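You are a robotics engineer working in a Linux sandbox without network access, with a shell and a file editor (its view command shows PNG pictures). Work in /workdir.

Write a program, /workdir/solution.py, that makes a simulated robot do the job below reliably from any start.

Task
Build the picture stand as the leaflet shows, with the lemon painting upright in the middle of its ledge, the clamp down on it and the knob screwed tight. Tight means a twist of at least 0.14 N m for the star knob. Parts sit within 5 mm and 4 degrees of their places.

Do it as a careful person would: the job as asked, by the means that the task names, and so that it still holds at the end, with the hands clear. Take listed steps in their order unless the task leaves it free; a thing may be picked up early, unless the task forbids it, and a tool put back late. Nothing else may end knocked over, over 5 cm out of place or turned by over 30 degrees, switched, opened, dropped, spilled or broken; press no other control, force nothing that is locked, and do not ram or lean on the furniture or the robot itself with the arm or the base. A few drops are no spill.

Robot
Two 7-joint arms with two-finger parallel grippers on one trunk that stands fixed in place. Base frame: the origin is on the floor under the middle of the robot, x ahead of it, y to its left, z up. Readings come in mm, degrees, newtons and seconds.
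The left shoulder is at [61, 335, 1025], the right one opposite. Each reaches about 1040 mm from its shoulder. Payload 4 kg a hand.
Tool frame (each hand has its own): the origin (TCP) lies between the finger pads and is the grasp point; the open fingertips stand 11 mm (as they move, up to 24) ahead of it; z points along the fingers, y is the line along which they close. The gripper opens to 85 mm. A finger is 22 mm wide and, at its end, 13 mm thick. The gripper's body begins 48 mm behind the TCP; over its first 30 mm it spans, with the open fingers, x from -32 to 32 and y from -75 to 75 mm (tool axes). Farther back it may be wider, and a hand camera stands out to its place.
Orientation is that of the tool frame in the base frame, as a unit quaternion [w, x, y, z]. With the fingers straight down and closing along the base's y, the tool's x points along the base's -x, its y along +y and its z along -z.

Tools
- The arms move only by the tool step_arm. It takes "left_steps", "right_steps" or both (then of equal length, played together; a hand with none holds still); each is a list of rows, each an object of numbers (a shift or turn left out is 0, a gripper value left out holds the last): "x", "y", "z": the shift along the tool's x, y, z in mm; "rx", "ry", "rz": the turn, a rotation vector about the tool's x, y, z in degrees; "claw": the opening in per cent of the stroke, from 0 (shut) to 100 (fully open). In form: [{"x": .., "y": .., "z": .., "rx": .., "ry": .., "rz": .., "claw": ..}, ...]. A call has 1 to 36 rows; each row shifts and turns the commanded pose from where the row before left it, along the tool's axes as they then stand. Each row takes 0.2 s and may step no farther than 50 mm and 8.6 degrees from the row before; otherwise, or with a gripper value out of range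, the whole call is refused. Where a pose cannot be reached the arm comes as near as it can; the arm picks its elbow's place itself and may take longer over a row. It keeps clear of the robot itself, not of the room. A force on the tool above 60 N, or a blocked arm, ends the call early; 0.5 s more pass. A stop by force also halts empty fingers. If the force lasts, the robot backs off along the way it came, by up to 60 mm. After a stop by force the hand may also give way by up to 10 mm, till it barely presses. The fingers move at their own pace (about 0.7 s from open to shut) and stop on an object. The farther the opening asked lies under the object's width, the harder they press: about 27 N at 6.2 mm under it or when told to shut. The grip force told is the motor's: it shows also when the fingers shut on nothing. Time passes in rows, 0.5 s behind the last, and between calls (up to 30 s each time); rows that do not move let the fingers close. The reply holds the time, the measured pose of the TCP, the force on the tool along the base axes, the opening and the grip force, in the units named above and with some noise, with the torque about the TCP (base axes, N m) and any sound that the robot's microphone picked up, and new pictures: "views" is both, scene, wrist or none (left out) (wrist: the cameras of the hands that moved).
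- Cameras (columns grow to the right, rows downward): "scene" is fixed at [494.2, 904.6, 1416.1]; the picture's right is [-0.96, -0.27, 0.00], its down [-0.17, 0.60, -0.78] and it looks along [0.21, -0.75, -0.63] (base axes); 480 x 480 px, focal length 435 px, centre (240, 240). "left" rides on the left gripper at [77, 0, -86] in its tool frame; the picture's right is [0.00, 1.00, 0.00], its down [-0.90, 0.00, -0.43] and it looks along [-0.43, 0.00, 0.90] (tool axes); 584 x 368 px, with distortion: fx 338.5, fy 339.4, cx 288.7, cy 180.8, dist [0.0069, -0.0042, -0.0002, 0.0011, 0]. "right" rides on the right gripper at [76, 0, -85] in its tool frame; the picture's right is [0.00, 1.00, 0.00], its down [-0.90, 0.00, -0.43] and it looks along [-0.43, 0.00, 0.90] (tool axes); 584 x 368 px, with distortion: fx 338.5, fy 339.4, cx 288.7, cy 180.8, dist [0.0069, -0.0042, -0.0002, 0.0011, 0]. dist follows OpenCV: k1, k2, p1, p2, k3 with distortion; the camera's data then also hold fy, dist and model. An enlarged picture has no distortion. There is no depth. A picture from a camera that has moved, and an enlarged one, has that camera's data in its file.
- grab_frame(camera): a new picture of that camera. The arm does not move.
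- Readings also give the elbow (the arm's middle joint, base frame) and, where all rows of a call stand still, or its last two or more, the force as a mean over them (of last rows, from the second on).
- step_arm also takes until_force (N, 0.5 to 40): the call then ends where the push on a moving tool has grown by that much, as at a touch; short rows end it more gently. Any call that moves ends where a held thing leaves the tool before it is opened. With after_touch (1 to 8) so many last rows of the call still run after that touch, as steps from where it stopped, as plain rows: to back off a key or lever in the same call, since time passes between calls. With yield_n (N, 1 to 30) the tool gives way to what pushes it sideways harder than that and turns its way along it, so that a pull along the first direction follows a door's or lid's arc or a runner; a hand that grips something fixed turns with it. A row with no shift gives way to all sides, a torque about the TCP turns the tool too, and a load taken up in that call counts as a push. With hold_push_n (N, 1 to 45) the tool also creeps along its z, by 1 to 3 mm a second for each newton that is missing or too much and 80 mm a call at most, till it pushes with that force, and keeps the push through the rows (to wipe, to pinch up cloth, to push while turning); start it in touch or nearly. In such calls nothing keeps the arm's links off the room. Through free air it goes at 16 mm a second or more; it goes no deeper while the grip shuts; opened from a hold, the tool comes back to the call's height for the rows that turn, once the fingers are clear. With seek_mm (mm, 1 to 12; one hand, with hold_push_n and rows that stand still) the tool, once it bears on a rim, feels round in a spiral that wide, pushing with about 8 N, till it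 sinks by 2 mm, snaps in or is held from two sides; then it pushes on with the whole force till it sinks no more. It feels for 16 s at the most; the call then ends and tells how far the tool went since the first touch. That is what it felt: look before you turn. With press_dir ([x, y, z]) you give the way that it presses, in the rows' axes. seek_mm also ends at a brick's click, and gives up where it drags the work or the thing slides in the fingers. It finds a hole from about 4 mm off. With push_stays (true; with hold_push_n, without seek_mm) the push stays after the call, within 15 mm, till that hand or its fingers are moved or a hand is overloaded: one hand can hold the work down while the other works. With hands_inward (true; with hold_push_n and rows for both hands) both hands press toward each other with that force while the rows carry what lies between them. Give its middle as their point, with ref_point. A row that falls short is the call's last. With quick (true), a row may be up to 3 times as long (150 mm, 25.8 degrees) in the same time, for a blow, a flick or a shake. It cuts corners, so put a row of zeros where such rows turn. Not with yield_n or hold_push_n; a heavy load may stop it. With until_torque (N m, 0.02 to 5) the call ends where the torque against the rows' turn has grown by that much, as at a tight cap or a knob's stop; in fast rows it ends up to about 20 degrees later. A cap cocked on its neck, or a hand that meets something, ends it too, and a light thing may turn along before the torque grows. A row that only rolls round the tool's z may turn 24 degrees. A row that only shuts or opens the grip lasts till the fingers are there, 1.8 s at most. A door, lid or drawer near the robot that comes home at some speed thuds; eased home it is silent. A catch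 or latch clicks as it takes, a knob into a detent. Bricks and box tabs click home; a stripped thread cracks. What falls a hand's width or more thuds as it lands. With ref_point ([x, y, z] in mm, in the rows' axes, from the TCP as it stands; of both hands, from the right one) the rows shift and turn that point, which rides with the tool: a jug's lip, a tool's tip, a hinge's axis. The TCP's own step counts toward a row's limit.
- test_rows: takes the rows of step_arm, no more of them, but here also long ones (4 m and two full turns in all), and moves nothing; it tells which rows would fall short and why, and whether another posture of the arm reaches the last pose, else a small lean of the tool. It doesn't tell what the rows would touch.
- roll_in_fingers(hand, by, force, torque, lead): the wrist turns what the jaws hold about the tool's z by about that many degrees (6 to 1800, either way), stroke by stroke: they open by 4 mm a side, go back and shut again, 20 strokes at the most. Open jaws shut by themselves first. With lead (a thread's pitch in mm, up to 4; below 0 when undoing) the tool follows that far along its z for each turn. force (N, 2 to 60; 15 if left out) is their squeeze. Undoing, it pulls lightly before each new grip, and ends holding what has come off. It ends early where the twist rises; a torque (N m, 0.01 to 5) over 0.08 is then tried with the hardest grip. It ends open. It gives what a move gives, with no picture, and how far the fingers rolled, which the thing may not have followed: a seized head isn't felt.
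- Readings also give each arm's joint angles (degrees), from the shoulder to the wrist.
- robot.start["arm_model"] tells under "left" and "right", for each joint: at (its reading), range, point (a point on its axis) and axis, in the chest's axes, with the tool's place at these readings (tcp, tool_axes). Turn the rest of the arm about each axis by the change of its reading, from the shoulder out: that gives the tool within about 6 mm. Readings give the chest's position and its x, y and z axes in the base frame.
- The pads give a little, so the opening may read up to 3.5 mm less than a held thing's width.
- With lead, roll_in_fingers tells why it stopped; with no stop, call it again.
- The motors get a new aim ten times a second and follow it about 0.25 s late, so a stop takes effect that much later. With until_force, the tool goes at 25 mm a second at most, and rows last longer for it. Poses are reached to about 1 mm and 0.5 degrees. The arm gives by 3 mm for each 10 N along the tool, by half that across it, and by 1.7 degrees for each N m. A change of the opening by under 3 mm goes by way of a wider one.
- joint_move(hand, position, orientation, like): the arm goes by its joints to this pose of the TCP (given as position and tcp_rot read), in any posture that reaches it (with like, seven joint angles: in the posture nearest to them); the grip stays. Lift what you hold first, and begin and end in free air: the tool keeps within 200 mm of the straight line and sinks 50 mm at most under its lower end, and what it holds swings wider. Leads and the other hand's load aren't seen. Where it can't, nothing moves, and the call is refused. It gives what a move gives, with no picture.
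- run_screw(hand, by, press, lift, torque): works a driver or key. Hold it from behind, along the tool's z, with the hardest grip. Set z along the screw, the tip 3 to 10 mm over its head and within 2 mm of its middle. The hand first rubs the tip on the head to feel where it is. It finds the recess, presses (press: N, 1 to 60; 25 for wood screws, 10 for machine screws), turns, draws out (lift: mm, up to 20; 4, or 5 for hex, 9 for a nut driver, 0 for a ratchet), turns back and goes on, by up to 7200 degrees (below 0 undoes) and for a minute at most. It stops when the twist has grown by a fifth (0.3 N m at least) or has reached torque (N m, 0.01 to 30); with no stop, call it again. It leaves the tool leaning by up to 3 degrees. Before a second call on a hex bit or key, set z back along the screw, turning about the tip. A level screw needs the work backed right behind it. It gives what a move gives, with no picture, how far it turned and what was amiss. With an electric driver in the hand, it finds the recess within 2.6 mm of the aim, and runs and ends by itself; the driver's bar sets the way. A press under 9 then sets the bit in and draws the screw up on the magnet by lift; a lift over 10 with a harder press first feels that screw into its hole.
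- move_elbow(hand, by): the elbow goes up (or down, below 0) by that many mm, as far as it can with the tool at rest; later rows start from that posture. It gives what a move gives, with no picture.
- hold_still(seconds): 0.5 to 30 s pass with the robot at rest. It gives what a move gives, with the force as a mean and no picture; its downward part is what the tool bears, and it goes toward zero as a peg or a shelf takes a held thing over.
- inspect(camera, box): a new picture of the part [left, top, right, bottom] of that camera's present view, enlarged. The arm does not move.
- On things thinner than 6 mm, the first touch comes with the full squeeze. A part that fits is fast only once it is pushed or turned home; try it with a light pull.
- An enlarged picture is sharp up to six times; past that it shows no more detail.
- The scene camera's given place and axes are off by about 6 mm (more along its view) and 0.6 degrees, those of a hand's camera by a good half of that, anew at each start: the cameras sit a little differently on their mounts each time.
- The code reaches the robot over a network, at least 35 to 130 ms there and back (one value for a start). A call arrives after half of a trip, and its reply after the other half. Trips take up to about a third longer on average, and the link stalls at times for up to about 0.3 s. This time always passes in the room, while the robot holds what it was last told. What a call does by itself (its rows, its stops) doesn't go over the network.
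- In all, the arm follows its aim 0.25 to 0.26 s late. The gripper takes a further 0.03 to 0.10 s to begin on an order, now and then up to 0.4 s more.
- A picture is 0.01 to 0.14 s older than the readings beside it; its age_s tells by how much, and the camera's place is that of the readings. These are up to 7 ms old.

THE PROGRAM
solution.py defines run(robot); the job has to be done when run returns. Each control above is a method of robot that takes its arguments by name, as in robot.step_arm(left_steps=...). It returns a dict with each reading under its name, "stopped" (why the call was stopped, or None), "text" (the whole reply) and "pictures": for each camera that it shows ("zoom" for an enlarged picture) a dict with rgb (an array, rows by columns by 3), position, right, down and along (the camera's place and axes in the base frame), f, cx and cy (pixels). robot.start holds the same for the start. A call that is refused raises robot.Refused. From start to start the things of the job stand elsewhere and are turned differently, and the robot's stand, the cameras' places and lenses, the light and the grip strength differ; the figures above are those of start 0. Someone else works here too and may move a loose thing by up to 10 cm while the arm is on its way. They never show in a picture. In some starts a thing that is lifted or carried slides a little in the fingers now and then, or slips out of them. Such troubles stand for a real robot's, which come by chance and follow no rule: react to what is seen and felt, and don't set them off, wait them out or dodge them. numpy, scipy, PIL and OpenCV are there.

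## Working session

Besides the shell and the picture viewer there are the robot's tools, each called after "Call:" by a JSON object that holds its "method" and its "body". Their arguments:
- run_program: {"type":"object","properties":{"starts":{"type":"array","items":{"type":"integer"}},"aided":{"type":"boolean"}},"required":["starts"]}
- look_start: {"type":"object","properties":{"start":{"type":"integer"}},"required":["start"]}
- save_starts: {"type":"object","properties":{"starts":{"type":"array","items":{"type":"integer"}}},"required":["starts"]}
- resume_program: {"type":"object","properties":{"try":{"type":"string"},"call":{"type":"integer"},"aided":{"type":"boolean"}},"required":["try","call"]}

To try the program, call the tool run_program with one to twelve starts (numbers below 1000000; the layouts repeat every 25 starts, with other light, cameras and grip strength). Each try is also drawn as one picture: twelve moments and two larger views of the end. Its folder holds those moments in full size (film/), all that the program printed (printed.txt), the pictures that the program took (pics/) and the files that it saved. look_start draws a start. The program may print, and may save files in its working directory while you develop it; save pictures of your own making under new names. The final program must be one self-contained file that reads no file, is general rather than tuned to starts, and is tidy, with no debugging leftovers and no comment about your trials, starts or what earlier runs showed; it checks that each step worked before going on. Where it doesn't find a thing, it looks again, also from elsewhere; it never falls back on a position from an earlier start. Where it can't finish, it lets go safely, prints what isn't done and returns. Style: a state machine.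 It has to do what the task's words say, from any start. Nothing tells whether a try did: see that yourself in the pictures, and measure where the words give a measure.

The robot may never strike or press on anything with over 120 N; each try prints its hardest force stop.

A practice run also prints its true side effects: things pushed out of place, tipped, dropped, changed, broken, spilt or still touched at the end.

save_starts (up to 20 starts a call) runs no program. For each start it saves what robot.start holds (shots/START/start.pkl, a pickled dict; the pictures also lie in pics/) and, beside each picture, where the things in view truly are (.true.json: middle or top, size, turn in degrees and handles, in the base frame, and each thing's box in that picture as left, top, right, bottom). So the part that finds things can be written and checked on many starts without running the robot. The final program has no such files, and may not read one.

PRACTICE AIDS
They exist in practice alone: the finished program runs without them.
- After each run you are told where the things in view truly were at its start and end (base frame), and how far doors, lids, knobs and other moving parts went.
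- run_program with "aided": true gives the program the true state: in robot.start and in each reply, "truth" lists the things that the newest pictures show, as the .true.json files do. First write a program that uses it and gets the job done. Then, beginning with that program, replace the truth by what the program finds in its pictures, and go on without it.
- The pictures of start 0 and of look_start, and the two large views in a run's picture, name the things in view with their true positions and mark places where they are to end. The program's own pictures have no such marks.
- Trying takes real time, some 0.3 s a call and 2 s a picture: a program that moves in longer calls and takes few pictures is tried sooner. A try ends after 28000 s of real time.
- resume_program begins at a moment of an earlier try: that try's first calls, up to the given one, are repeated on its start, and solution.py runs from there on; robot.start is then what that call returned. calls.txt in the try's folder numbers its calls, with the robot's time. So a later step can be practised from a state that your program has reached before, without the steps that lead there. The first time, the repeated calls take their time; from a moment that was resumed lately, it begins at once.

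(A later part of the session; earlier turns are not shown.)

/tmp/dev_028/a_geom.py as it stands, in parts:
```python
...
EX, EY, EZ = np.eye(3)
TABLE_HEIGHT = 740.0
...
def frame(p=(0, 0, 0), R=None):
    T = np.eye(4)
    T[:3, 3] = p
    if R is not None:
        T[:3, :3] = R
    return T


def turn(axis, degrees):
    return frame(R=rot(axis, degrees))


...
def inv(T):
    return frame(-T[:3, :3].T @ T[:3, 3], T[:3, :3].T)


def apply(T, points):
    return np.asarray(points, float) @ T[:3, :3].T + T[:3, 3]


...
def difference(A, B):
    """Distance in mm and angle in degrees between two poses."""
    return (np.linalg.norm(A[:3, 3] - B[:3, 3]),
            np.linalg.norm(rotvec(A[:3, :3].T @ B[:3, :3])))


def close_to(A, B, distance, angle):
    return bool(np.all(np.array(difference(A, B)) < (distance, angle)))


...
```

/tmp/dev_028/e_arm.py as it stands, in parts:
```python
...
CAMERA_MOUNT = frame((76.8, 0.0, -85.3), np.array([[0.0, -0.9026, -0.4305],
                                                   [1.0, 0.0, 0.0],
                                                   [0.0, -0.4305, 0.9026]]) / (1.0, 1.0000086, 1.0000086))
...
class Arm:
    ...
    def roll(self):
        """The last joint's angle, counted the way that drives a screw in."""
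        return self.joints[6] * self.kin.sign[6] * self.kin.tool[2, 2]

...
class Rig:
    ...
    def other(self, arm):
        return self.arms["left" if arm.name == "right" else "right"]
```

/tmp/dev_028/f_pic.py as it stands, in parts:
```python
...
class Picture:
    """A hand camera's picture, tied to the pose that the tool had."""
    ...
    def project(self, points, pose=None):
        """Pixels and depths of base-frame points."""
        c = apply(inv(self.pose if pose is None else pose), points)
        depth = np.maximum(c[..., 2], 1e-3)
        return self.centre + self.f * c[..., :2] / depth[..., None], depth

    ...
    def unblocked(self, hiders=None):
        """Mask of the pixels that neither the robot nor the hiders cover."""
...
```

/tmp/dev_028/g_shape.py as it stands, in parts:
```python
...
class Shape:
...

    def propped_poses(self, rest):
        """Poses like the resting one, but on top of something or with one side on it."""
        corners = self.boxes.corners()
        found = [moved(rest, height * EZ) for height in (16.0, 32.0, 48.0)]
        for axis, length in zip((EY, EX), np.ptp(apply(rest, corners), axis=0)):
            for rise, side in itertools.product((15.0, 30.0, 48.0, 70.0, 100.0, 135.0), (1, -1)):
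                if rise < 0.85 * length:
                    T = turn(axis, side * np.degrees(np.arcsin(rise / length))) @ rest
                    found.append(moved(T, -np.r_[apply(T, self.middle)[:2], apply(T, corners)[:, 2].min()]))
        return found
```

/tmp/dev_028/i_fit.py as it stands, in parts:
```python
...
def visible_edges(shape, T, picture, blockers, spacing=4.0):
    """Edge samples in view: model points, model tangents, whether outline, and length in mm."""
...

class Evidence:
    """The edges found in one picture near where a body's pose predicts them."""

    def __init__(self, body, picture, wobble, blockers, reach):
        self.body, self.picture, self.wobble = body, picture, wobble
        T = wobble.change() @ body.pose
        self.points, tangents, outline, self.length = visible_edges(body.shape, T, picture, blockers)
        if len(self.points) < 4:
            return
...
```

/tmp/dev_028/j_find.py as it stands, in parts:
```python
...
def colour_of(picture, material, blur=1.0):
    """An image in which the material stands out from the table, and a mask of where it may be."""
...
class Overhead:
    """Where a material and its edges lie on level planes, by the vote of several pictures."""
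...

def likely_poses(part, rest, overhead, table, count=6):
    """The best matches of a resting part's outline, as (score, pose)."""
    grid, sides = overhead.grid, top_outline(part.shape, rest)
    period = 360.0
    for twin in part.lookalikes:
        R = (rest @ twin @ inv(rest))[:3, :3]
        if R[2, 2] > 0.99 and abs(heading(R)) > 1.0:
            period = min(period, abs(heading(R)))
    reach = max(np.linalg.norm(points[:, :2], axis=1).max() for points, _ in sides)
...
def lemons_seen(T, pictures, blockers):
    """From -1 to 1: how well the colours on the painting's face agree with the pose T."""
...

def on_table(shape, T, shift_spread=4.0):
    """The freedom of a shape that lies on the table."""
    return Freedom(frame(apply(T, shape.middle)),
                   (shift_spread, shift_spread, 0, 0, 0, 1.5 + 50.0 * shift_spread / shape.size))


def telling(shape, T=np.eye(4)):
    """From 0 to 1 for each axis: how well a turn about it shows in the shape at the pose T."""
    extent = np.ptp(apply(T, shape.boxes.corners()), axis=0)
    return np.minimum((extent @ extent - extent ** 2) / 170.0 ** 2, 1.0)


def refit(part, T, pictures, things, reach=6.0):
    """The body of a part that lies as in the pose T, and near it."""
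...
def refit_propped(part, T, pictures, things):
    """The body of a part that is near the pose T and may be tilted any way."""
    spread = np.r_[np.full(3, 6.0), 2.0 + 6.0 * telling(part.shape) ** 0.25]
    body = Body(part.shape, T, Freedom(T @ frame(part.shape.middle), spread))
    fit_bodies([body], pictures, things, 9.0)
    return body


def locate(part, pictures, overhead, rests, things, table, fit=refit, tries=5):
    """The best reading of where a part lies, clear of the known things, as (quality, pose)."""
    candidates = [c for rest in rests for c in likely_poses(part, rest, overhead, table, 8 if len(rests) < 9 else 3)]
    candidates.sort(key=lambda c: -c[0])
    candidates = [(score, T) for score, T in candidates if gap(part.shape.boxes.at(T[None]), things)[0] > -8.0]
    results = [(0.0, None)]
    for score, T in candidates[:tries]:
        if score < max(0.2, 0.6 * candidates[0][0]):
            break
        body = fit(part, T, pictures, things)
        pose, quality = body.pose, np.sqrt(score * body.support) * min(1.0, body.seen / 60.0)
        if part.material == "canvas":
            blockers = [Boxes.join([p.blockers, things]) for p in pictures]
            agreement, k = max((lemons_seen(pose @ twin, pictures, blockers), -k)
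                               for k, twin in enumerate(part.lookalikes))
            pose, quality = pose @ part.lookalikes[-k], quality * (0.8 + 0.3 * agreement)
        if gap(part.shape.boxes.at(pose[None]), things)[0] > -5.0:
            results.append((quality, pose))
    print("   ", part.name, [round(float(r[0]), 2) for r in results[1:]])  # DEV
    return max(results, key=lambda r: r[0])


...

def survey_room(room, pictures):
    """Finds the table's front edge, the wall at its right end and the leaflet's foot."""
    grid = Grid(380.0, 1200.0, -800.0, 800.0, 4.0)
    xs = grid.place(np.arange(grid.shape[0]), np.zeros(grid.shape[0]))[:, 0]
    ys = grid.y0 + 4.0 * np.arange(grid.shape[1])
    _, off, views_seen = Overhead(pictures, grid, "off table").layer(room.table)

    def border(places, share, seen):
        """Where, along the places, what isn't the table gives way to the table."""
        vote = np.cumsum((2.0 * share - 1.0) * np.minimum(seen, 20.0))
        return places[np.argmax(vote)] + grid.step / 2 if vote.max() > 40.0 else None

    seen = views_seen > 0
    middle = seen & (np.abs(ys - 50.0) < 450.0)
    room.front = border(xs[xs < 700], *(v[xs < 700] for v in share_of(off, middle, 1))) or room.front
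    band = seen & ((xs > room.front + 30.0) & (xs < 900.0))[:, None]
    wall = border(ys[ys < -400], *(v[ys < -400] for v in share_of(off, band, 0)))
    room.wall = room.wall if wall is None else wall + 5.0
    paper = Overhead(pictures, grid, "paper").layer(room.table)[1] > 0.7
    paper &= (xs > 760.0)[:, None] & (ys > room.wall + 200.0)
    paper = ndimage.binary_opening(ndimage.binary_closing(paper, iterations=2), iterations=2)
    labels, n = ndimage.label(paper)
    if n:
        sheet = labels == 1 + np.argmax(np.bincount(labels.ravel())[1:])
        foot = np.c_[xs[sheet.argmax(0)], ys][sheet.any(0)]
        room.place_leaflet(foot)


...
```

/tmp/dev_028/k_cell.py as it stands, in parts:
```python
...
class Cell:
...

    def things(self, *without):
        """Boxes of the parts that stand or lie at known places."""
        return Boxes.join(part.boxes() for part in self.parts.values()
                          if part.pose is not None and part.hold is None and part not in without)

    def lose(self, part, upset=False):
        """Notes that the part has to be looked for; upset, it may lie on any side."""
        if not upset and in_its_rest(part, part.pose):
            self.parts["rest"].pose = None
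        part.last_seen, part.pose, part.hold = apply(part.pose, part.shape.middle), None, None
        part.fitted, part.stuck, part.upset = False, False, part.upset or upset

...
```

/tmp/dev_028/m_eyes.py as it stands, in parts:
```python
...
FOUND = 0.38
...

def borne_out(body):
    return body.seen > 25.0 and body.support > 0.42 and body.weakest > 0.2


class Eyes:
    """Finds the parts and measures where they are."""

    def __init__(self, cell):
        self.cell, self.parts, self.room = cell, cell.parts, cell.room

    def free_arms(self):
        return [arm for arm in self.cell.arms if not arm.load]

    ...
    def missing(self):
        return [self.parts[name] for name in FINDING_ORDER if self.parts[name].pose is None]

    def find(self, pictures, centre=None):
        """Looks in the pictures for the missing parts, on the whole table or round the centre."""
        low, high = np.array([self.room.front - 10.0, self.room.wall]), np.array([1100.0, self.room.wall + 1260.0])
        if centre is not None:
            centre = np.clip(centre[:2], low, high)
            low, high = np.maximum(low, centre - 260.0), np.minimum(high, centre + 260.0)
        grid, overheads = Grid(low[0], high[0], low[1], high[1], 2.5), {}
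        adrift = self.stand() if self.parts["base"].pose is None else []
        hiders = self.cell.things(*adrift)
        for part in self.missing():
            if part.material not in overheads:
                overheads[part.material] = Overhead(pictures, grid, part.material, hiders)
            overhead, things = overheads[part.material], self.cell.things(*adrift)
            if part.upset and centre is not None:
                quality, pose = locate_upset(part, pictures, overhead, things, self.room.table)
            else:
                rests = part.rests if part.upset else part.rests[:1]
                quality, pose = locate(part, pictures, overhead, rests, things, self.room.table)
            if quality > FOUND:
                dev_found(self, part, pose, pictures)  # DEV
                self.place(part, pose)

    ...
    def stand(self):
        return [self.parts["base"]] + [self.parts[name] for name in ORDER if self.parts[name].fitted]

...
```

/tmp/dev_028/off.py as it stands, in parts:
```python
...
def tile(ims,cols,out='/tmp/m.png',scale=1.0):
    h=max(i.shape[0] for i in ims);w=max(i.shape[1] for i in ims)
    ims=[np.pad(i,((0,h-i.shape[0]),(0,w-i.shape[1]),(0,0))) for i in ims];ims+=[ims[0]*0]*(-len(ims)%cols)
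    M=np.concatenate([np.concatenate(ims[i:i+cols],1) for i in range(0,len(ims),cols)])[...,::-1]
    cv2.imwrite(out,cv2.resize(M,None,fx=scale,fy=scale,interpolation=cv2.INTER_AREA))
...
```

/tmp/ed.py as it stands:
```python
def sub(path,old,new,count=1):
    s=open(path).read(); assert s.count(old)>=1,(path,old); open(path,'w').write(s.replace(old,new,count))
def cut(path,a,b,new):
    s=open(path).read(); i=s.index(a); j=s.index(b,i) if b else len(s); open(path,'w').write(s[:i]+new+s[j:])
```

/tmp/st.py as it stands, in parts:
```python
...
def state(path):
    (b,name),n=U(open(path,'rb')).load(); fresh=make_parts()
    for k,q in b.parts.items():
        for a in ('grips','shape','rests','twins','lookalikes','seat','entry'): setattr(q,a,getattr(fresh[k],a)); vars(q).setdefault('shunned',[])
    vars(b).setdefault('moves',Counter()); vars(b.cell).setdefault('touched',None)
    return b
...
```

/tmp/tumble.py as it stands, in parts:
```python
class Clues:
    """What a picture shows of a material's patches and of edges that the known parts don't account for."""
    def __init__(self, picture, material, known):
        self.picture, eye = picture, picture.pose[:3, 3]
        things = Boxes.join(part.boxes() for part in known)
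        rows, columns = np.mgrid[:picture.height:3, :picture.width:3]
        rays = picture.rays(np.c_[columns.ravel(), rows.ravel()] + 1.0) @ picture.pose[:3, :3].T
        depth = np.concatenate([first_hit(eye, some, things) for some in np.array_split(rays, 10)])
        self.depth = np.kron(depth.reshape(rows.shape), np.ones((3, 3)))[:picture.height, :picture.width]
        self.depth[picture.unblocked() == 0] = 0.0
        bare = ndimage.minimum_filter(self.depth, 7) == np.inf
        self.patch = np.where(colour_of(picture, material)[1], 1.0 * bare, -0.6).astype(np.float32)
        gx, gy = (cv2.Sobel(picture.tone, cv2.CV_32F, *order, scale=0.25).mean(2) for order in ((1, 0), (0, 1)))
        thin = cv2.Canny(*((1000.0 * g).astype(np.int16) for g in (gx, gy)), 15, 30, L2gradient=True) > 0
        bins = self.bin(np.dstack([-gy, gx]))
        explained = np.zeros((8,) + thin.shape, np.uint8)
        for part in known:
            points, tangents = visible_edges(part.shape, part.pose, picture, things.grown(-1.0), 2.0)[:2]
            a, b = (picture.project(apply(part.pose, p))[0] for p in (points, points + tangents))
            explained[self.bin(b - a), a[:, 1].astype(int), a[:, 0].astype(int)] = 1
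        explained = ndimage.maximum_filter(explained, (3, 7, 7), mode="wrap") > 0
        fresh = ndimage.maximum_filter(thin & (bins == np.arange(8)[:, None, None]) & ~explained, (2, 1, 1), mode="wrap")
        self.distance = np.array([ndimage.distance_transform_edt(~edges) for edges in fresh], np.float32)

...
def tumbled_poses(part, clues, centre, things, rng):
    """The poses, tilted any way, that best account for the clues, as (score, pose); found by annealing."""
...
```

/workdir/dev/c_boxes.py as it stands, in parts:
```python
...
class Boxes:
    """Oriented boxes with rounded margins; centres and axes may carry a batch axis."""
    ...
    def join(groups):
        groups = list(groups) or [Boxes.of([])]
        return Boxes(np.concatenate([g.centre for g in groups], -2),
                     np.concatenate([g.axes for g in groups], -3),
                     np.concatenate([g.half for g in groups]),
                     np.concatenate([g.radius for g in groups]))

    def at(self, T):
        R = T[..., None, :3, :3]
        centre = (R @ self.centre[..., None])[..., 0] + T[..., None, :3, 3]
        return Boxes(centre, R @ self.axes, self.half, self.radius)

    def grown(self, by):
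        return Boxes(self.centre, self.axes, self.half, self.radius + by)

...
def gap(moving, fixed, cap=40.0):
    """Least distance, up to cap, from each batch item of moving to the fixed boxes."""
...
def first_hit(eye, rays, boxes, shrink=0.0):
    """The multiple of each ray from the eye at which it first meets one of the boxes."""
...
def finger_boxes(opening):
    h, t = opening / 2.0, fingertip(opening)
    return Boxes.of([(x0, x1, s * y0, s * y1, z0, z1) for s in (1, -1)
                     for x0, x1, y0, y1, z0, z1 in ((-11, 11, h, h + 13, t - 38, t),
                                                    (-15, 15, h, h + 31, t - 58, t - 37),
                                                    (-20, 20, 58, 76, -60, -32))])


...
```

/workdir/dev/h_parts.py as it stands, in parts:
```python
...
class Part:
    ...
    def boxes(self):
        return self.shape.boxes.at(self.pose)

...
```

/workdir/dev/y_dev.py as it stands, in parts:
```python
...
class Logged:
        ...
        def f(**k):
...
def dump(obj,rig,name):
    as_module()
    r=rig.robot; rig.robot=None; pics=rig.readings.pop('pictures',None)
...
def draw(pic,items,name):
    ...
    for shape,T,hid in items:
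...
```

```bash
cd /workdir; cat > /tmp/t34.py <<'E'
exec(open('/tmp/st.py').read()); exec(open('/tmp/tumble.py').read()) if 'Clues' not in globals() else None
import json
def pic(b,run,name):
    d=json.load(open(f'/workdir/runs/{run}/pics/{name}.json')); d['rgb']=cv2.imread(f'/workdir/runs/{run}/pics/{name}.png')[...,::-1]
    arm=b.cell.rig.arms[name.split('_')[1]]; R=np.stack([d[k] for k in ('right','down','along')],1)
    tool=frame(d['position'],R)@inv(CAMERA_MOUNT)
    return Picture(d,arm,tool[:3,3],Boxes.join([finger_boxes(o).at(tool).grown(2.0) for o in (0,40,85)]))
def trial(b,pics,name,centre=None,seed=0,out=None):
    part=b.parts[name]; true=part.pose; part.pose=None; t=time.time()
    if centre is None: centre=apply(true,part.shape.middle)+(40,-30,0)
    known=[p for p in b.parts.values() if p.pose is not None and p.hold is None]; things=b.cell.things()
    clues=[Clues(p,part.material,known) for p in pics]; t1=time.time()
    found=tumbled_poses(part,clues,centre,things,np.random.default_rng(seed)); t2=time.time(); res=[]
    for s,T in found:
        body=refit_propped(part,T,pics,things); P=body.pose
        err=min(difference(P@tw@frame(part.shape.middle),true@frame(part.shape.middle))[::-1] for tw in part.twins)[::-1] if true is not None else apply(P,part.shape.middle)
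        res.append((s,body.support,body.weakest,body.seen,gap(part.shape.boxes.at(P[None]),things)[0],err,P))
    print(name,f'{t1-t:.1f} {t2-t1:.1f} {time.time()-t2:.1f}s')
    for r in res[:4]: print('   ',np.round(r[:5],2),np.round(r[5]))
    if out:
        for i,p in enumerate(pics[:3]): draw(p,[(part.shape,res[0][-1],things)],f'/tmp/{out}{i}')
        tile([cv2.imread(f'/tmp/{out}{i}.jpg')[...,::-1] for i in range(len(pics[:3]))]+[cv2.resize(np.dstack([(c.distance.min(0)==0)*255,(c.patch>0)*160,(c.depth<np.inf)*120]).astype(np.uint8),None,fx=2,fy=2) for c in clues[:3]],3,'/tmp/m.png',0.55)
    part.pose=true
if __name__=='__main__':
    b=state('/workdir/runs/028_start17/s_search_142.pkl'); pics=[pic(b,'028_start17',n) for n in ('180_left','183_left','186_left')]
    trial(b,pics,'right post',b.parts['right post'].last_seen,0,'o')
    for seed in (1,2): trial(b,pics,'right post',b.parts['right post'].last_seen,seed)
E
OPENBLAS_NUM_THREADS=1 python3 /tmp/t34.py 2>&1 | cut -c1-200 | tail -20
```

```text
right post 1.4 10.0 1.1s
    [   0.46    0.62    0.46 1330.97   -3.31] [645.  76. 777.]
    [   0.37    0.18    0.02 1025.95   40.  ] [500. 264. 805.]
    [   0.37    0.25    0.03 1465.89   40.  ] [503. 217. 826.]
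    [  0.36   0.3    0.04 917.79  40.  ] [494. 345. 741.]
right post 1.3 9.3 1.1s
    [  0.37   0.08   0.03 819.79  40.  ] [497. 254. 819.]
    [   0.36    0.21    0.02 1099.77   40.  ] [500. 271. 802.]
    [   0.36    0.25    0.03 1308.9    40.  ] [496. 271. 778.]
    [  0.35   0.1    0.02 935.85  40.  ] [491. 330. 744.]
right post 1.2 9.3 1.1s
    [   0.4     0.74    0.66 1153.16   -1.1 ] [642.  77. 775.]
    [   0.38    0.53    0.25 1370.4    -3.98] [646.  78. 776.]
    [  0.37   0.34   0.07 876.05  40.  ] [492. 327. 738.]
    [   0.36    0.33    0.04 1022.43   40.  ] [495. 330. 744.]
```

View /tmp/m.png

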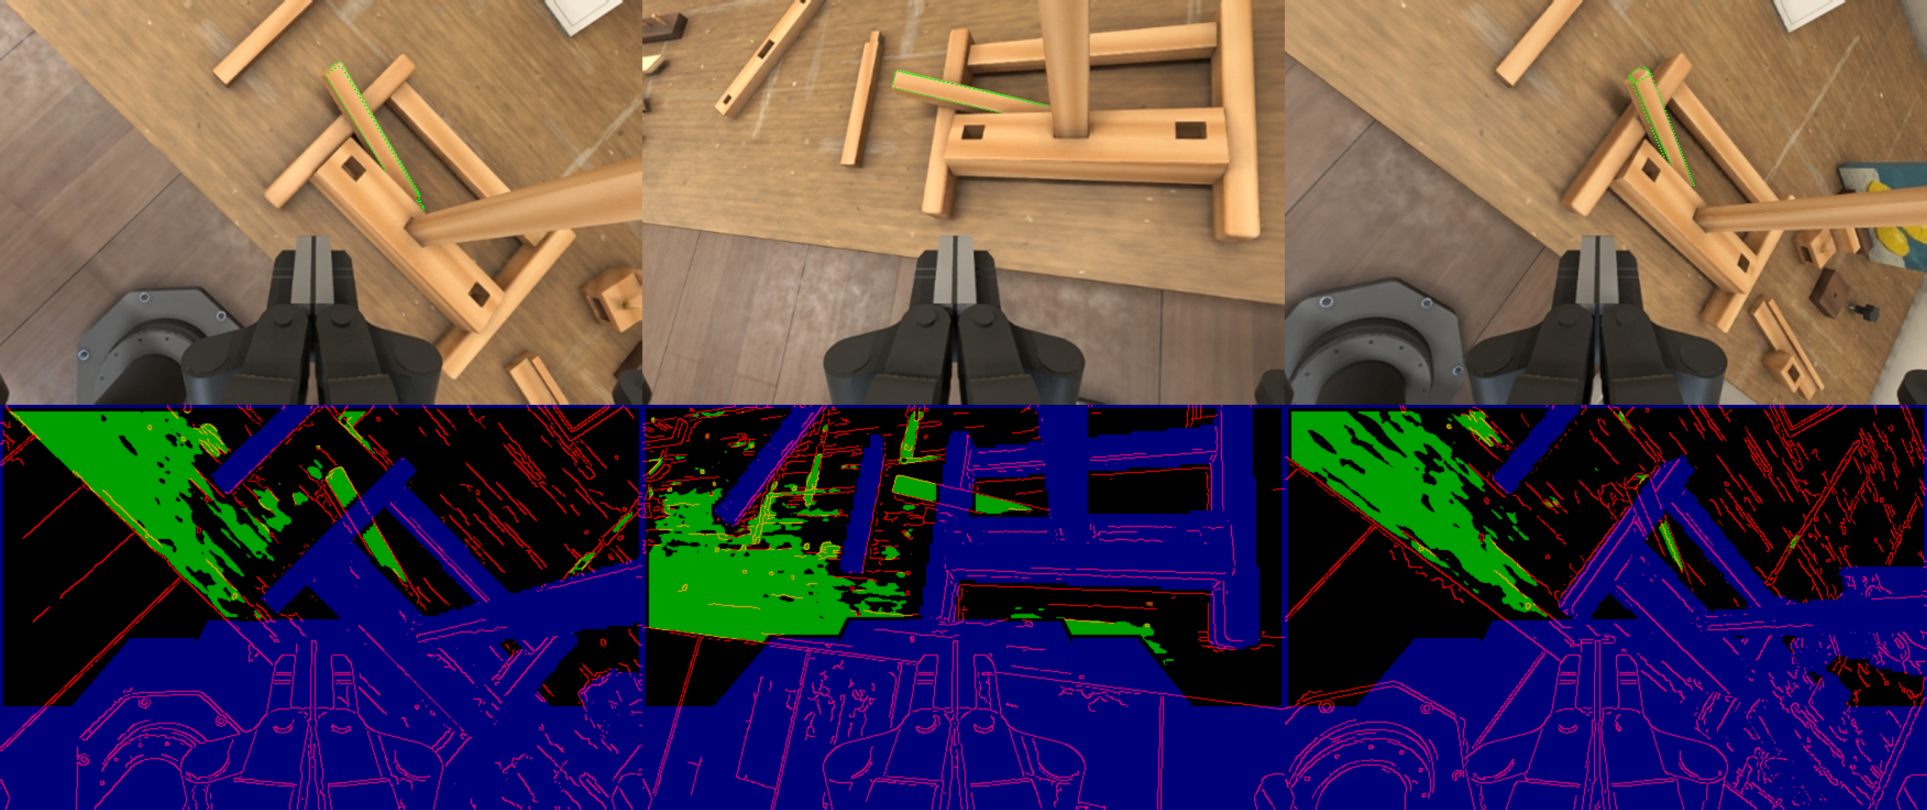

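```bash
cd /workdir; cat > /tmp/e4.py <<'E'
exec(open('/tmp/ed.py').read())
sub('/tmp/tumble.py',"""        self.patch = np.where(colour_of(picture, material)[1], 1.0 * bare, -0.6).astype(np.float32)
""","""        contrast, mask = colour_of(picture, material)
        self.patch = np.where(mask, bare * np.clip(ndimage.white_tophat(contrast, 45) / 0.08 - 1.0, -0.3, 1.0), -0.6)
""")
sub('/tmp/tumble.py',"15, 30, L2","25, 60, L2")
E
python3 /tmp/e4.py; OPENBLAS_NUM_THREADS=1 python3 /tmp/t34.py 2>&1 | cut -c1-200 | tail -20
```

```text
right post 1.4 8.1 1.0s
    [   0.48    0.62    0.46 1330.97   -3.32] [645.  76. 777.]
    [   0.42    0.74    0.66 1153.14   -1.1 ] [642.  77. 775.]
    [   0.41    0.58    0.47 1199.01   -3.1 ] [643.  76. 777.]
    [   0.39    0.74    0.62 1146.59   -1.33] [642.  77. 775.]
right post 1.4 7.6 0.9s
    [   0.46    0.62    0.46 1330.97   -3.25] [645.  76. 777.]
    [   0.43    0.53    0.52 1172.37   -3.06] [643.  78. 775.]
    [   0.42    0.41    0.29 1175.77   -4.24] [643.  76. 776.]
    [   0.4     0.62    0.46 1330.98   -3.07] [645.  76. 777.]
right post 1.0 8.0 0.8s
    [   0.45    0.62    0.46 1328.62   -3.05] [645.  76. 777.]
    [   0.43    0.49    0.31 1177.08   -3.65] [643.  79. 775.]
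    [   0.4     0.62    0.46 1328.63   -3.03] [645.  76. 777.]
    [   0.4     0.41    0.25 1170.82   -8.51] [646.  80. 772.]
```

View /tmp/m.png

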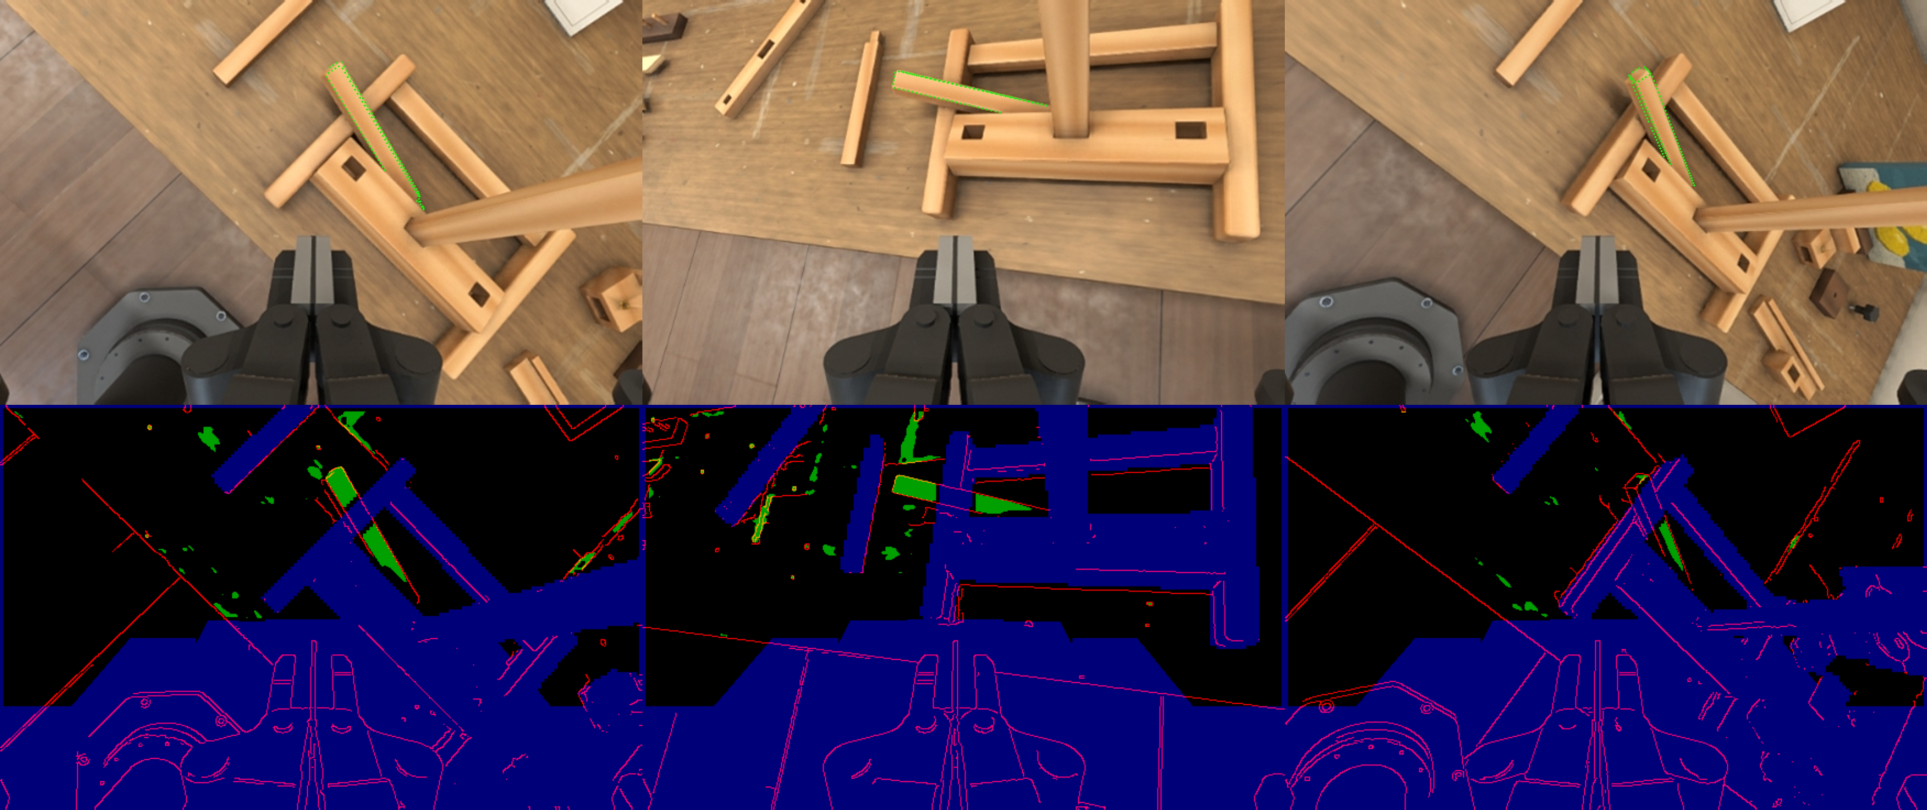

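```bash
cd /workdir/dev; cat > /tmp/e5.py <<'E'
exec(open('/tmp/ed.py').read())
cut('g_shape.py','    def propped_poses',None,'''    def near_turns(self):
        """The quarter and half turns about its middle that leave its bulk much the same."""
        extent = np.ptp(self.boxes.corners(), axis=0)
        turns = [R for R in Rotation.create_group("O").as_matrix() if np.abs(np.abs(R) @ extent - extent).max() < 26.0]
        return np.array([frame(self.middle - R @ self.middle, R) for R in turns])


''')
cut('j_find.py','def locate(part','def survey_room','''def locate(part, pictures, overhead, rests, things, table):
    """The best reading of where a part lies on the table, clear of the known things, as (quality, pose)."""
    candidates = sorted((c for rest in rests for c in likely_poses(part, rest, overhead, table)), key=lambda c: -c[0])
    candidates = [(score, T) for score, T in candidates if gap(part.shape.boxes.at(T[None]), things)[0] > -8.0]
    results = [(0.0, None)]
    for score, T in candidates[:4 + len(rests)]:
        if score < max(0.2, 0.6 * candidates[0][0]):
            break
        body = refit(part, T, pictures, things)
        pose, agreement = right_way_round(part, body.pose, pictures, things)
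        if gap(part.shape.boxes.at(pose[None]), things)[0] > -5.0:
            results.append((np.sqrt(score * body.support) * min(1.0, body.seen / 60.0) * agreement, pose))
    print("   ", part.name, [round(float(r[0]), 2) for r in results[1:]])  # DEV
    return max(results, key=lambda r: r[0])


class Clues:
    """What a picture shows of a material's patches and of edges that the known parts don't account for."""

    def __init__(self, picture, material, known):
        self.picture, things = picture, Boxes.join(part.boxes() for part in known)
        rows, columns = np.mgrid[:picture.height:3, :picture.width:3]
        rays = picture.rays(np.c_[columns.ravel(), rows.ravel()] + 1.0) @ picture.pose[:3, :3].T
        depth = np.concatenate([first_hit(picture.pose[:3, 3], some, things) for some in np.array_split(rays, 10)])
        self.depth = np.kron(depth.reshape(rows.shape), np.ones((3, 3)))[:picture.height, :picture.width]
        self.depth[picture.unblocked() == 0] = 0.0
        bare, (contrast, mask) = ndimage.minimum_filter(self.depth, 7) == np.inf, colour_of(picture, material)
        self.patch = np.where(mask, bare * np.clip(ndimage.white_tophat(contrast, 45) / 0.08 - 1.0, -0.3, 1.0), -0.6)
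        gx, gy = (cv2.Sobel(picture.tone, cv2.CV_32F, *order, scale=250.0).mean(2) for order in ((1, 0), (0, 1)))
        edges = cv2.Canny(gx.astype(np.int16), gy.astype(np.int16), 25, 60, L2gradient=True) > 0
        edges = edges & (self.octant(np.dstack([-gy, gx])) == np.arange(8)[:, None, None])
        explained = np.zeros_like(edges)
        for part in known:
            points, tangents = visible_edges(part.shape, part.pose, picture, things.grown(-1.0), 2.0)[:2]
            a, b = (picture.project(apply(part.pose, p))[0] for p in (points, points + tangents))
            explained[self.octant(b - a), a[:, 1].astype(int), a[:, 0].astype(int)] = True
        edges &= ~ndimage.maximum_filter(explained, (3, 7, 7), mode="wrap")
        self.distance = np.array([ndimage.distance_transform_edt(~e) for e in edges | np.roll(edges, 1, 0)])

    @staticmethod
    def octant(along, offset=0.0):
        return np.floor(np.arctan2(along[..., 1], along[..., 0]) * 8.0 / np.pi + offset).astype(int) % 8

    def look_up(self, points):
        """Row, column and visibility of points given in the camera's frame."""
        picture, depth = self.picture, np.maximum(points[..., 2], 1.0)
        column, row = (np.clip(picture.centre[k] + 0.5 + picture.f * points[..., k] / depth, 0, size - 1).astype(int)
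                       for k, size in enumerate((picture.width, picture.height)))
        return row, column, depth < self.depth[row, column] + 5.0

    def patches(self, points):
        """From -1 to 1: how much each point, given in the camera's frame, looks like the material."""
        row, column, seen = self.look_up(points)
        return seen * self.patch[row, column]

    def scores(self, samples, poses, slack):
        """How well a shape's edge samples at each pose meet the clues, give or take the slack in pixels."""
        T = (inv(self.picture.pose) @ poses).astype(np.float32)
        core, along, n1, n2 = (samples[:, k:k + 3] @ T[:, :3, :3].transpose(0, 2, 1) for k in (0, 3, 6, 9))
        core += T[:, None, :3, 3]
        f1, f2 = (core * n1).sum(2) < 0.0, (core * n2).sum(2) < 0.0
        row, column, seen = self.look_up(core)
        along = along[..., :2] - core[..., :2] * along[..., 2:] / core[..., 2:]
        match = 1.0 / (1.0 + (self.distance[self.octant(along, 0.5), row, column] / slack) ** 2)
        edges = seen * ((f1 ^ f2) + 0.3 * (f1 & f2)) * np.linalg.norm(along, axis=2) * (match - 0.3)
        return 2.0 * edges.mean(1) + 0.4 * self.patches(core - 3.5 * (n1 + n2)).mean(1)


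def pivoted(turns, points, places):
    """Transforms that make the turns and take the points to the places."""
    T = np.tile(np.eye(4), (len(turns), 1, 1))
    T[:, :3, :3], T[:, :3, 3] = turns, places - (turns @ points[..., None])[..., 0]
    return T


def tumbled_poses(part, clues, centre, things, rng, count=16000):
    """The poses near the centre, tilted any way, that best account for the clues; found by annealing."""
    shape, corners, near_turns = part.shape, part.shape.boxes.corners(), part.shape.near_turns()
    samples = shape.rows[np.linspace(0, len(shape.rows) - 1, 64).astype(int)].astype(np.float32)
    points = np.r_[centre[:2], TABLE_HEIGHT] + rng.uniform((-260, -260, 3), (260, 260, 130), (300000, 3))
    votes = sum(clue.patches(apply(inv(clue.picture.pose), points)) for clue in clues)
    tilts = Rotation.from_rotvec(rng.normal(size=(count, 3)) * rng.choice((0.15, 0.4, 1.0), (count, 1)))
    turns = (Rotation.from_rotvec(rng.uniform(-np.pi, np.pi, (count, 1)) * EZ) * tilts).as_matrix()
    poses = pivoted(turns @ rng.choice(part.rests, count)[:, :3, :3], rng.choice(samples[:, :3], count),
                    rng.choice(points[np.argsort(-votes)[:1500]], count))

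    def judged(poses, slack):
        poses[:, 2, 3] = np.maximum(poses[:, 2, 3], TABLE_HEIGHT - (poses[:, 2, :3] @ corners.T).min(1))
        overlap = np.clip(gap(shape.boxes.at(poses), things, 0.0) + 2.0, -20.0, 0.0) if len(poses) < 1000 else 0.0
        return sum(clue.scores(samples, poses, slack) for clue in clues) / len(clues) + 0.01 * overlap

    scores = judged(poses, 8.0)
    for count, rounds, slack in ((3000, 15, 8.0), (1000, 30, 6.0), (250, 50, 4.0), (60, 80, 2.5)):
        poses = poses[np.argsort(-scores)[:count]]
        scores = judged(poses, slack)
        for _ in range(rounds):
            size = slack * rng.choice((0.3, 0.8, 2.0), (count, 1)) * (rng.random((count, 6)) < 0.4)
            step, pivots = size * rng.normal(size=(count, 6)), rng.choice(samples[:, :3], count)
            turns = Rotation.from_rotvec(step[:, 3:] / (15.0 + 110.0 * telling(shape) ** 0.5)).as_matrix()
            trial = poses @ np.where(rng.random((count, 1, 1)) < 0.1, rng.choice(near_turns, count),
                                     pivoted(turns, pivots, pivots + 1.5 * step[:, :3]))
            new = judged(trial, slack)
            poses[new > scores], scores = trial[new > scores], np.maximum(new, scores)
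    kept = []
    for T in poses[np.argsort(-scores)]:
        if not any(close_to(T @ twin, other, 6.0, 10.0) for other in kept for twin in part.twins):
            kept.append(T)
    return kept[:8] + list(kept[0] @ near_turns)


def locate_tumbled(part, pictures, centre, known, rng):
    """As locate, for a part that has fallen and may have come to lie on or against the known parts."""
    clues, things = [Clues(p, part.material, known) for p in pictures], Boxes.join(other.boxes() for other in known)
    results = [(0.0, None)]
    for T in tumbled_poses(part, clues, centre, things, rng):
        body = refit_propped(part, T, pictures, things)
        pose, agreement = right_way_round(part, body.pose, pictures, things)
        score = np.mean([clue.scores(part.shape.rows, pose[None], 2.5)[0] for clue in clues])
        if -4.0 < gap(part.shape.boxes.at(pose[None]), things)[0] < 5.0 and borne_out(body):
            results.append((np.clip(score / 0.25, 0.0, 1.0) * body.support * agreement, pose))
        print("      ", np.round([score, body.support, body.weakest, gap(part.shape.boxes.at(pose[None]), things)[0]], 2), apply(pose, part.shape.middle).round()) if os.environ.get("V") else 0  # DEV
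    print("    tumbled", part.name, sorted(round(float(r[0]), 2) for r in results[1:])[::-1])  # DEV
    return max(results, key=lambda r: r[0])


''')
sub('j_find.py','def on_table(shape','''def right_way_round(part, pose, pictures, things):
    """The pose that agrees best with the colours on a painting's face, and a factor near 1 for how well."""
    if part.material != "canvas":
        return pose, 1.0
    blockers = [Boxes.join([p.blockers, things]) for p in pictures]
    agreement, k = max((lemons_seen(pose @ twin, pictures, blockers), -k) for k, twin in enumerate(part.lookalikes))
    return pose @ part.lookalikes[-k], 0.8 + 0.3 * agreement


def on_table(shape''')
sub('j_find.py','overhead, table, count=6):','overhead, table, count=8):')
cut('m_eyes.py','def borne_out','class Eyes','')
sub('i_fit.py','class Evidence:','''def borne_out(body):
    return body.seen > 25.0 and body.support > 0.42 and body.weakest > 0.2


class Evidence:''')
cut('m_eyes.py','        adrift = self.stand()','            if quality > FOUND','''        adrift = self.stand() if self.parts["base"].pose is None else []
        hiders = self.cell.things(*adrift)
        for part in self.missing():
            if part.material not in overheads:
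                overheads[part.material] = Overhead(pictures, grid, part.material, hiders)
            quality, pose = locate(part, pictures, overheads[part.material], part.rests[:None if part.upset else 1],
                                   self.cell.things(*adrift), self.room.table)
            if part.upset and centre is not None and quality < 0.75:
                tumbled = locate_tumbled(part, pictures, centre, self.cell.known(*adrift), self.cell.rng)
                quality, pose = tumbled if tumbled[0] > quality + 0.04 else (quality, pose)
''')
cut('k_cell.py','    def things(self','    def lose','''    def known(self, *without):
        """The parts that stand or lie at known places."""
        return [part for part in self.parts.values()
                if part.pose is not None and part.hold is None and part not in without]

    def things(self, *without):
        return Boxes.join(part.boxes() for part in self.known(*without))

''')
E
python3 /tmp/e5.py
cat > /tmp/t34.py <<'E'
exec(open('/tmp/st.py').read())
import json
def pic(b,run,name):
    d=json.load(open(f'/workdir/runs/{run}/pics/{name}.json')); d['rgb']=cv2.imread(f'/workdir/runs/{run}/pics/{name}.png')[...,::-1]
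    arm=b.cell.rig.arms[name.split('_')[1]]; R=np.stack([d[k] for k in ('right','down','along')],1)
    tool=frame(d['position'],R)@inv(CAMERA_MOUNT)
    return Picture(d,arm,tool[:3,3],Boxes.join([finger_boxes(o).at(tool).grown(2.0) for o in (0,40,85)]))
def trial(b,pics,name,centre=None,seed=0,out=None):
    part=b.parts[name]; true=part.pose; part.pose=None; t=time.time()
    if centre is None: centre=apply(true,part.shape.middle)+(40,-30,0)
    q,P=locate_tumbled(part,pics,centre,b.cell.known(),np.random.default_rng(seed))
    err=None if P is None else np.round(min(difference(P@tw@frame(part.shape.middle),true@frame(part.shape.middle))[::-1] for tw in part.twins)[::-1] if true is not None else np.r_[apply(P,part.shape.middle),P[2,:3]*100])
    print('=>',name,round(q,2),err,f'{time.time()-t:.0f}s')
    if out and P is not None:
        for i,p in enumerate(pics[:4]): draw(p,[(part.shape,P,b.cell.things())],f'/tmp/{out}{i}')
        tile([cv2.imread(f'/tmp/{out}{i}.jpg')[...,::-1] for i in range(len(pics[:4]))],2,'/tmp/m.png',0.55)
    part.pose=true; return P
if __name__=='__main__' and len(sys.argv)==1:
    b=state('/workdir/runs/028_start17/s_search_142.pkl'); pics=[pic(b,'028_start17',n) for n in ('180_left','183_left','186_left')]
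    for seed in (0,1): P=trial(b,pics,'right post',b.parts['right post'].last_seen,seed)
    b.parts['right post'].pose=P; pickle.dump(P,open('/tmp/P17.pkl','wb'))
    os.environ['V']='1'
    trial(b,pics,'mast'); 
    os.environ['V']=''
    run='028_start14'; f=sorted(glob.glob(f'/workdir/runs/{run}/s_finish_*.pkl'))[-1]; b=state(f); n=int(f.split('_')[-1][:-4])
    names=[os.path.basename(x)[:-4] for x in sorted(glob.glob(f'/workdir/runs/{run}/pics/*.png')) if int(os.path.basename(x).split('_')[0])>n]; print(names)
    pics=[pic(b,run,n) for n in names]
    for n in ('clamp','ledge','rail','knob','painting','left post'): trial(b,pics,n)
E
cd /workdir; OPENBLAS_NUM_THREADS=1 python3 /tmp/t34.py 2>&1 | cut -c1-200 | tail -50
```

```text
    tumbled right post [0.74, 0.62, 0.62, 0.62, 0.61, 0.59, 0.58, 0.54, 0.51, 0.5]
=> right post 0.74 [642.  77. 775.   1.  93. -36.] 11s
    tumbled right post [0.62, 0.62, 0.62, 0.62, 0.61, 0.61, 0.56, 0.55, 0.54, 0.5]
=> right post 0.62 [645.  76. 777.  82. -44. -36.] 10s
       [ 0.06  0.45  0.27 -5.26] [638.  -9. 922.]
       [0.08 0.38 0.13 3.62] [644. -13. 930.]
       [ 0.03  0.28  0.07 24.13] [638. -10. 953.]
       [ 0.01  0.28  0.18 40.  ] [936. -97. 767.]
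       [0.02 0.4  0.2  1.7 ] [633.  -9. 931.]
       [ 0.07  0.39  0.07 31.55] [653. -16. 957.]
       [0.01 0.26 0.22 8.83] [872. -98. 763.]
       [  0.03   0.33   0.08 -13.8 ] [646. -24. 892.]
       [0.06 0.45 0.24 1.52] [640. -10. 929.]
       [0.06 0.46 0.25 2.21] [641. -10. 930.]
       [ 0.06  0.45  0.19 -5.47] [638.  -9. 922.]
       [ 0.06  0.45  0.27 -5.26] [638.  -9. 922.]
       [0.01 0.36 0.18 0.89] [635.  -9. 929.]
       [0.01 0.37 0.21 4.2 ] [636.  -9. 933.]
       [-0.01  0.32  0.22  2.5 ] [638. -11. 931.]
       [-0.01  0.25  0.22 -1.24] [637. -11. 927.]
    tumbled mast [0.12, 0.12]
=> mast 0.12 [31. 50.] 10s
['542_right', '543_left', '544_zoom', '548_right', '549_left', '550_zoom', '552_right', '553_left', '554_zoom', '562_right', '563_left', '564_zoom', '566_right', '567_left', '568_zoom', '573_right', '
Traceback (most recent call last):
  File "/tmp/t34.py", line 27, in <module>
    pics=[pic(b,run,n) for n in names]
          ~~~^^^^^^^^^
  File "/tmp/t34.py", line 5, in pic
    arm=b.cell.rig.arms[name.split('_')[1]]; R=np.stack([d[k] for k in ('right','down','along')],1)
        ~~~~~~~~~~~~~~~^^^^^^^^^^^^^^^^^^^^
KeyError: 'zoom'
```

```bash
cd /workdir/dev; cat > /tmp/e6.py <<'E'
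exec(open('/tmp/ed.py').read())
sub('j_find.py','white_tophat(contrast, 45)','white_tophat(contrast, 65)')
sub('j_find.py','''    return kept[:8] + list(kept[0] @ near_turns)
''','''    longest, middle = np.eye(3)[np.ptp(corners, axis=0).argmax()], frame(shape.middle)
    return kept[:8] + [kept[0] @ T @ middle @ turn(longest, roll) @ inv(middle)
                       for T in near_turns for roll in (0.0, 30.0, -30.0)]
''')
sub('/tmp/t34.py',"""    os.environ['V']='1'
    trial(b,pics,'mast'); 
    os.environ['V']=''
""","")
sub('/tmp/t34.py',"if int(os.path.basename(x).split('_')[0])>n]; print(names)","if 'zoom' not in x][-2:]; print(names)")
sub('/tmp/t34.py',"for seed in (0,1)","for seed in (1,2,3)")
E
python3 /tmp/e6.py; cd /workdir; OPENBLAS_NUM_THREADS=1 python3 /tmp/t34.py 2>&1 | cut -c1-140 | tail -50; cat dev/SCENE_knob.txt
```

```text
    tumbled right post [0.74, 0.74, 0.74, 0.74, 0.62, 0.62, 0.62, 0.61, 0.61, 0.61, 0.59, 0.59, 0.58, 0.58, 0.57, 0.57, 0.54, 0.54, 0.53, 0.
=> right post 0.74 [642.  77. 775.  -0.  93. -36.] 15s
    tumbled right post [0.74, 0.74, 0.74, 0.74, 0.62, 0.62, 0.62, 0.61, 0.61, 0.59, 0.59, 0.59, 0.58, 0.58, 0.58, 0.57, 0.55, 0.55, 0.53, 0.
=> right post 0.74 [642.  77. 775.  -1.  93. -36.] 12s
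    tumbled right post [0.74, 0.74, 0.74, 0.74, 0.62, 0.62, 0.62, 0.61, 0.61, 0.59, 0.58, 0.58, 0.58, 0.58, 0.55, 0.55, 0.53, 0.49, 0.49, 0.
=> right post 0.74 [642.  77. 775.   1.  93. -36.] 12s
['592_left', '595_right']
    tumbled clamp []
=> clamp 0.0 None 9s
    tumbled ledge []
=> ledge 0.0 None 6s
    tumbled rail []
=> rail 0.0 None 8s
    tumbled knob []
=> knob 0.0 None 11s
    tumbled painting [0.29]
=> painting 0.29 [172. 115.] 8s
    tumbled left post []
=> left post 0.0 None 8s
P=b.parts; pl=b.planner; H=b.hands; odd=int(b.cell.rig.robot.start['left_position'][0]*10)%2
def until(state,*stops):
    while state and state.__name__ not in stops:
        dev_state(b,state)
        try: state=state()
        except Exception as t:
            print('Trouble:',t); dev_trouble(t); b.troubles.append(t); state=b.recover if len(b.troubles)<8 else None
    return state
def drop(plan,height):
    arm=plan.arm; path=H.grasp(plan); arm.line(raised(arm.pose,height),pace=4.0)
    p=plan.part; p.pose,arm.load=arm.pose@p.hold,None; b.cell.lose(p,upset=True); arm.grip(plan.width+6); arm.wait(1.0); arm.line(arm.pose@shift(z=-60))
until(b.survey,'choose_site'); b.site=frame((630,60,740),rot(EZ,-90))
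k=P['knob']; b.plan=pl.move(k,k.pose,[(way_down(k.pose),0)],along_the_stud); drop(b.plan,36); until(b.search,'choose_move')
for i in range(4):
    if k.pose is None or over_the_block(k,k.pose,P['block']): break
    with pl.imagining(P['base'].pose,P['mast']):
        good=pl.spots(k,b.site,k.layings[:1]); q=pl.move(k,k.pose,[(way_down(T),0) for T,c in good]) or pl.relay(k,b.site)
    if not q: print('no relay'); break
    b.plan=q; until(b.take,'choose_move')
print('knob',None if k.pose is None else v6(k.pose))
if k.pose is not None and over_the_block(k,k.pose,P['block']):
    k.pose=P['block'].pose=None; k.upset=False; k.last_seen=None
    b.eyes.find(b.cell.survey(b.cell.rig.arms['right'])); print('refound',None if k.pose is None else v6(k.pose),P['block'].pose is not None)
p=P['painting']
for i in range(3):
    with pl.imagining(b.site,p):
        q=pl.fitting(p,p.pose) or pl.relay(p,b.site)
    b.plan=q
    if q.purpose=='fit': break
    until(b.draw_near,'choose_move')
drop(q,36); dev_state(b,b.search)
pics=b.eyes.look_about(p.last_seen); pickle.dump([x.rgb for x in pics],open('fall.pkl','wb'))
until(b.search,'choose_move'); dev_state(b,b.choose_move)
print('painting',None if p.pose is None else p.pose.round(2))
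```

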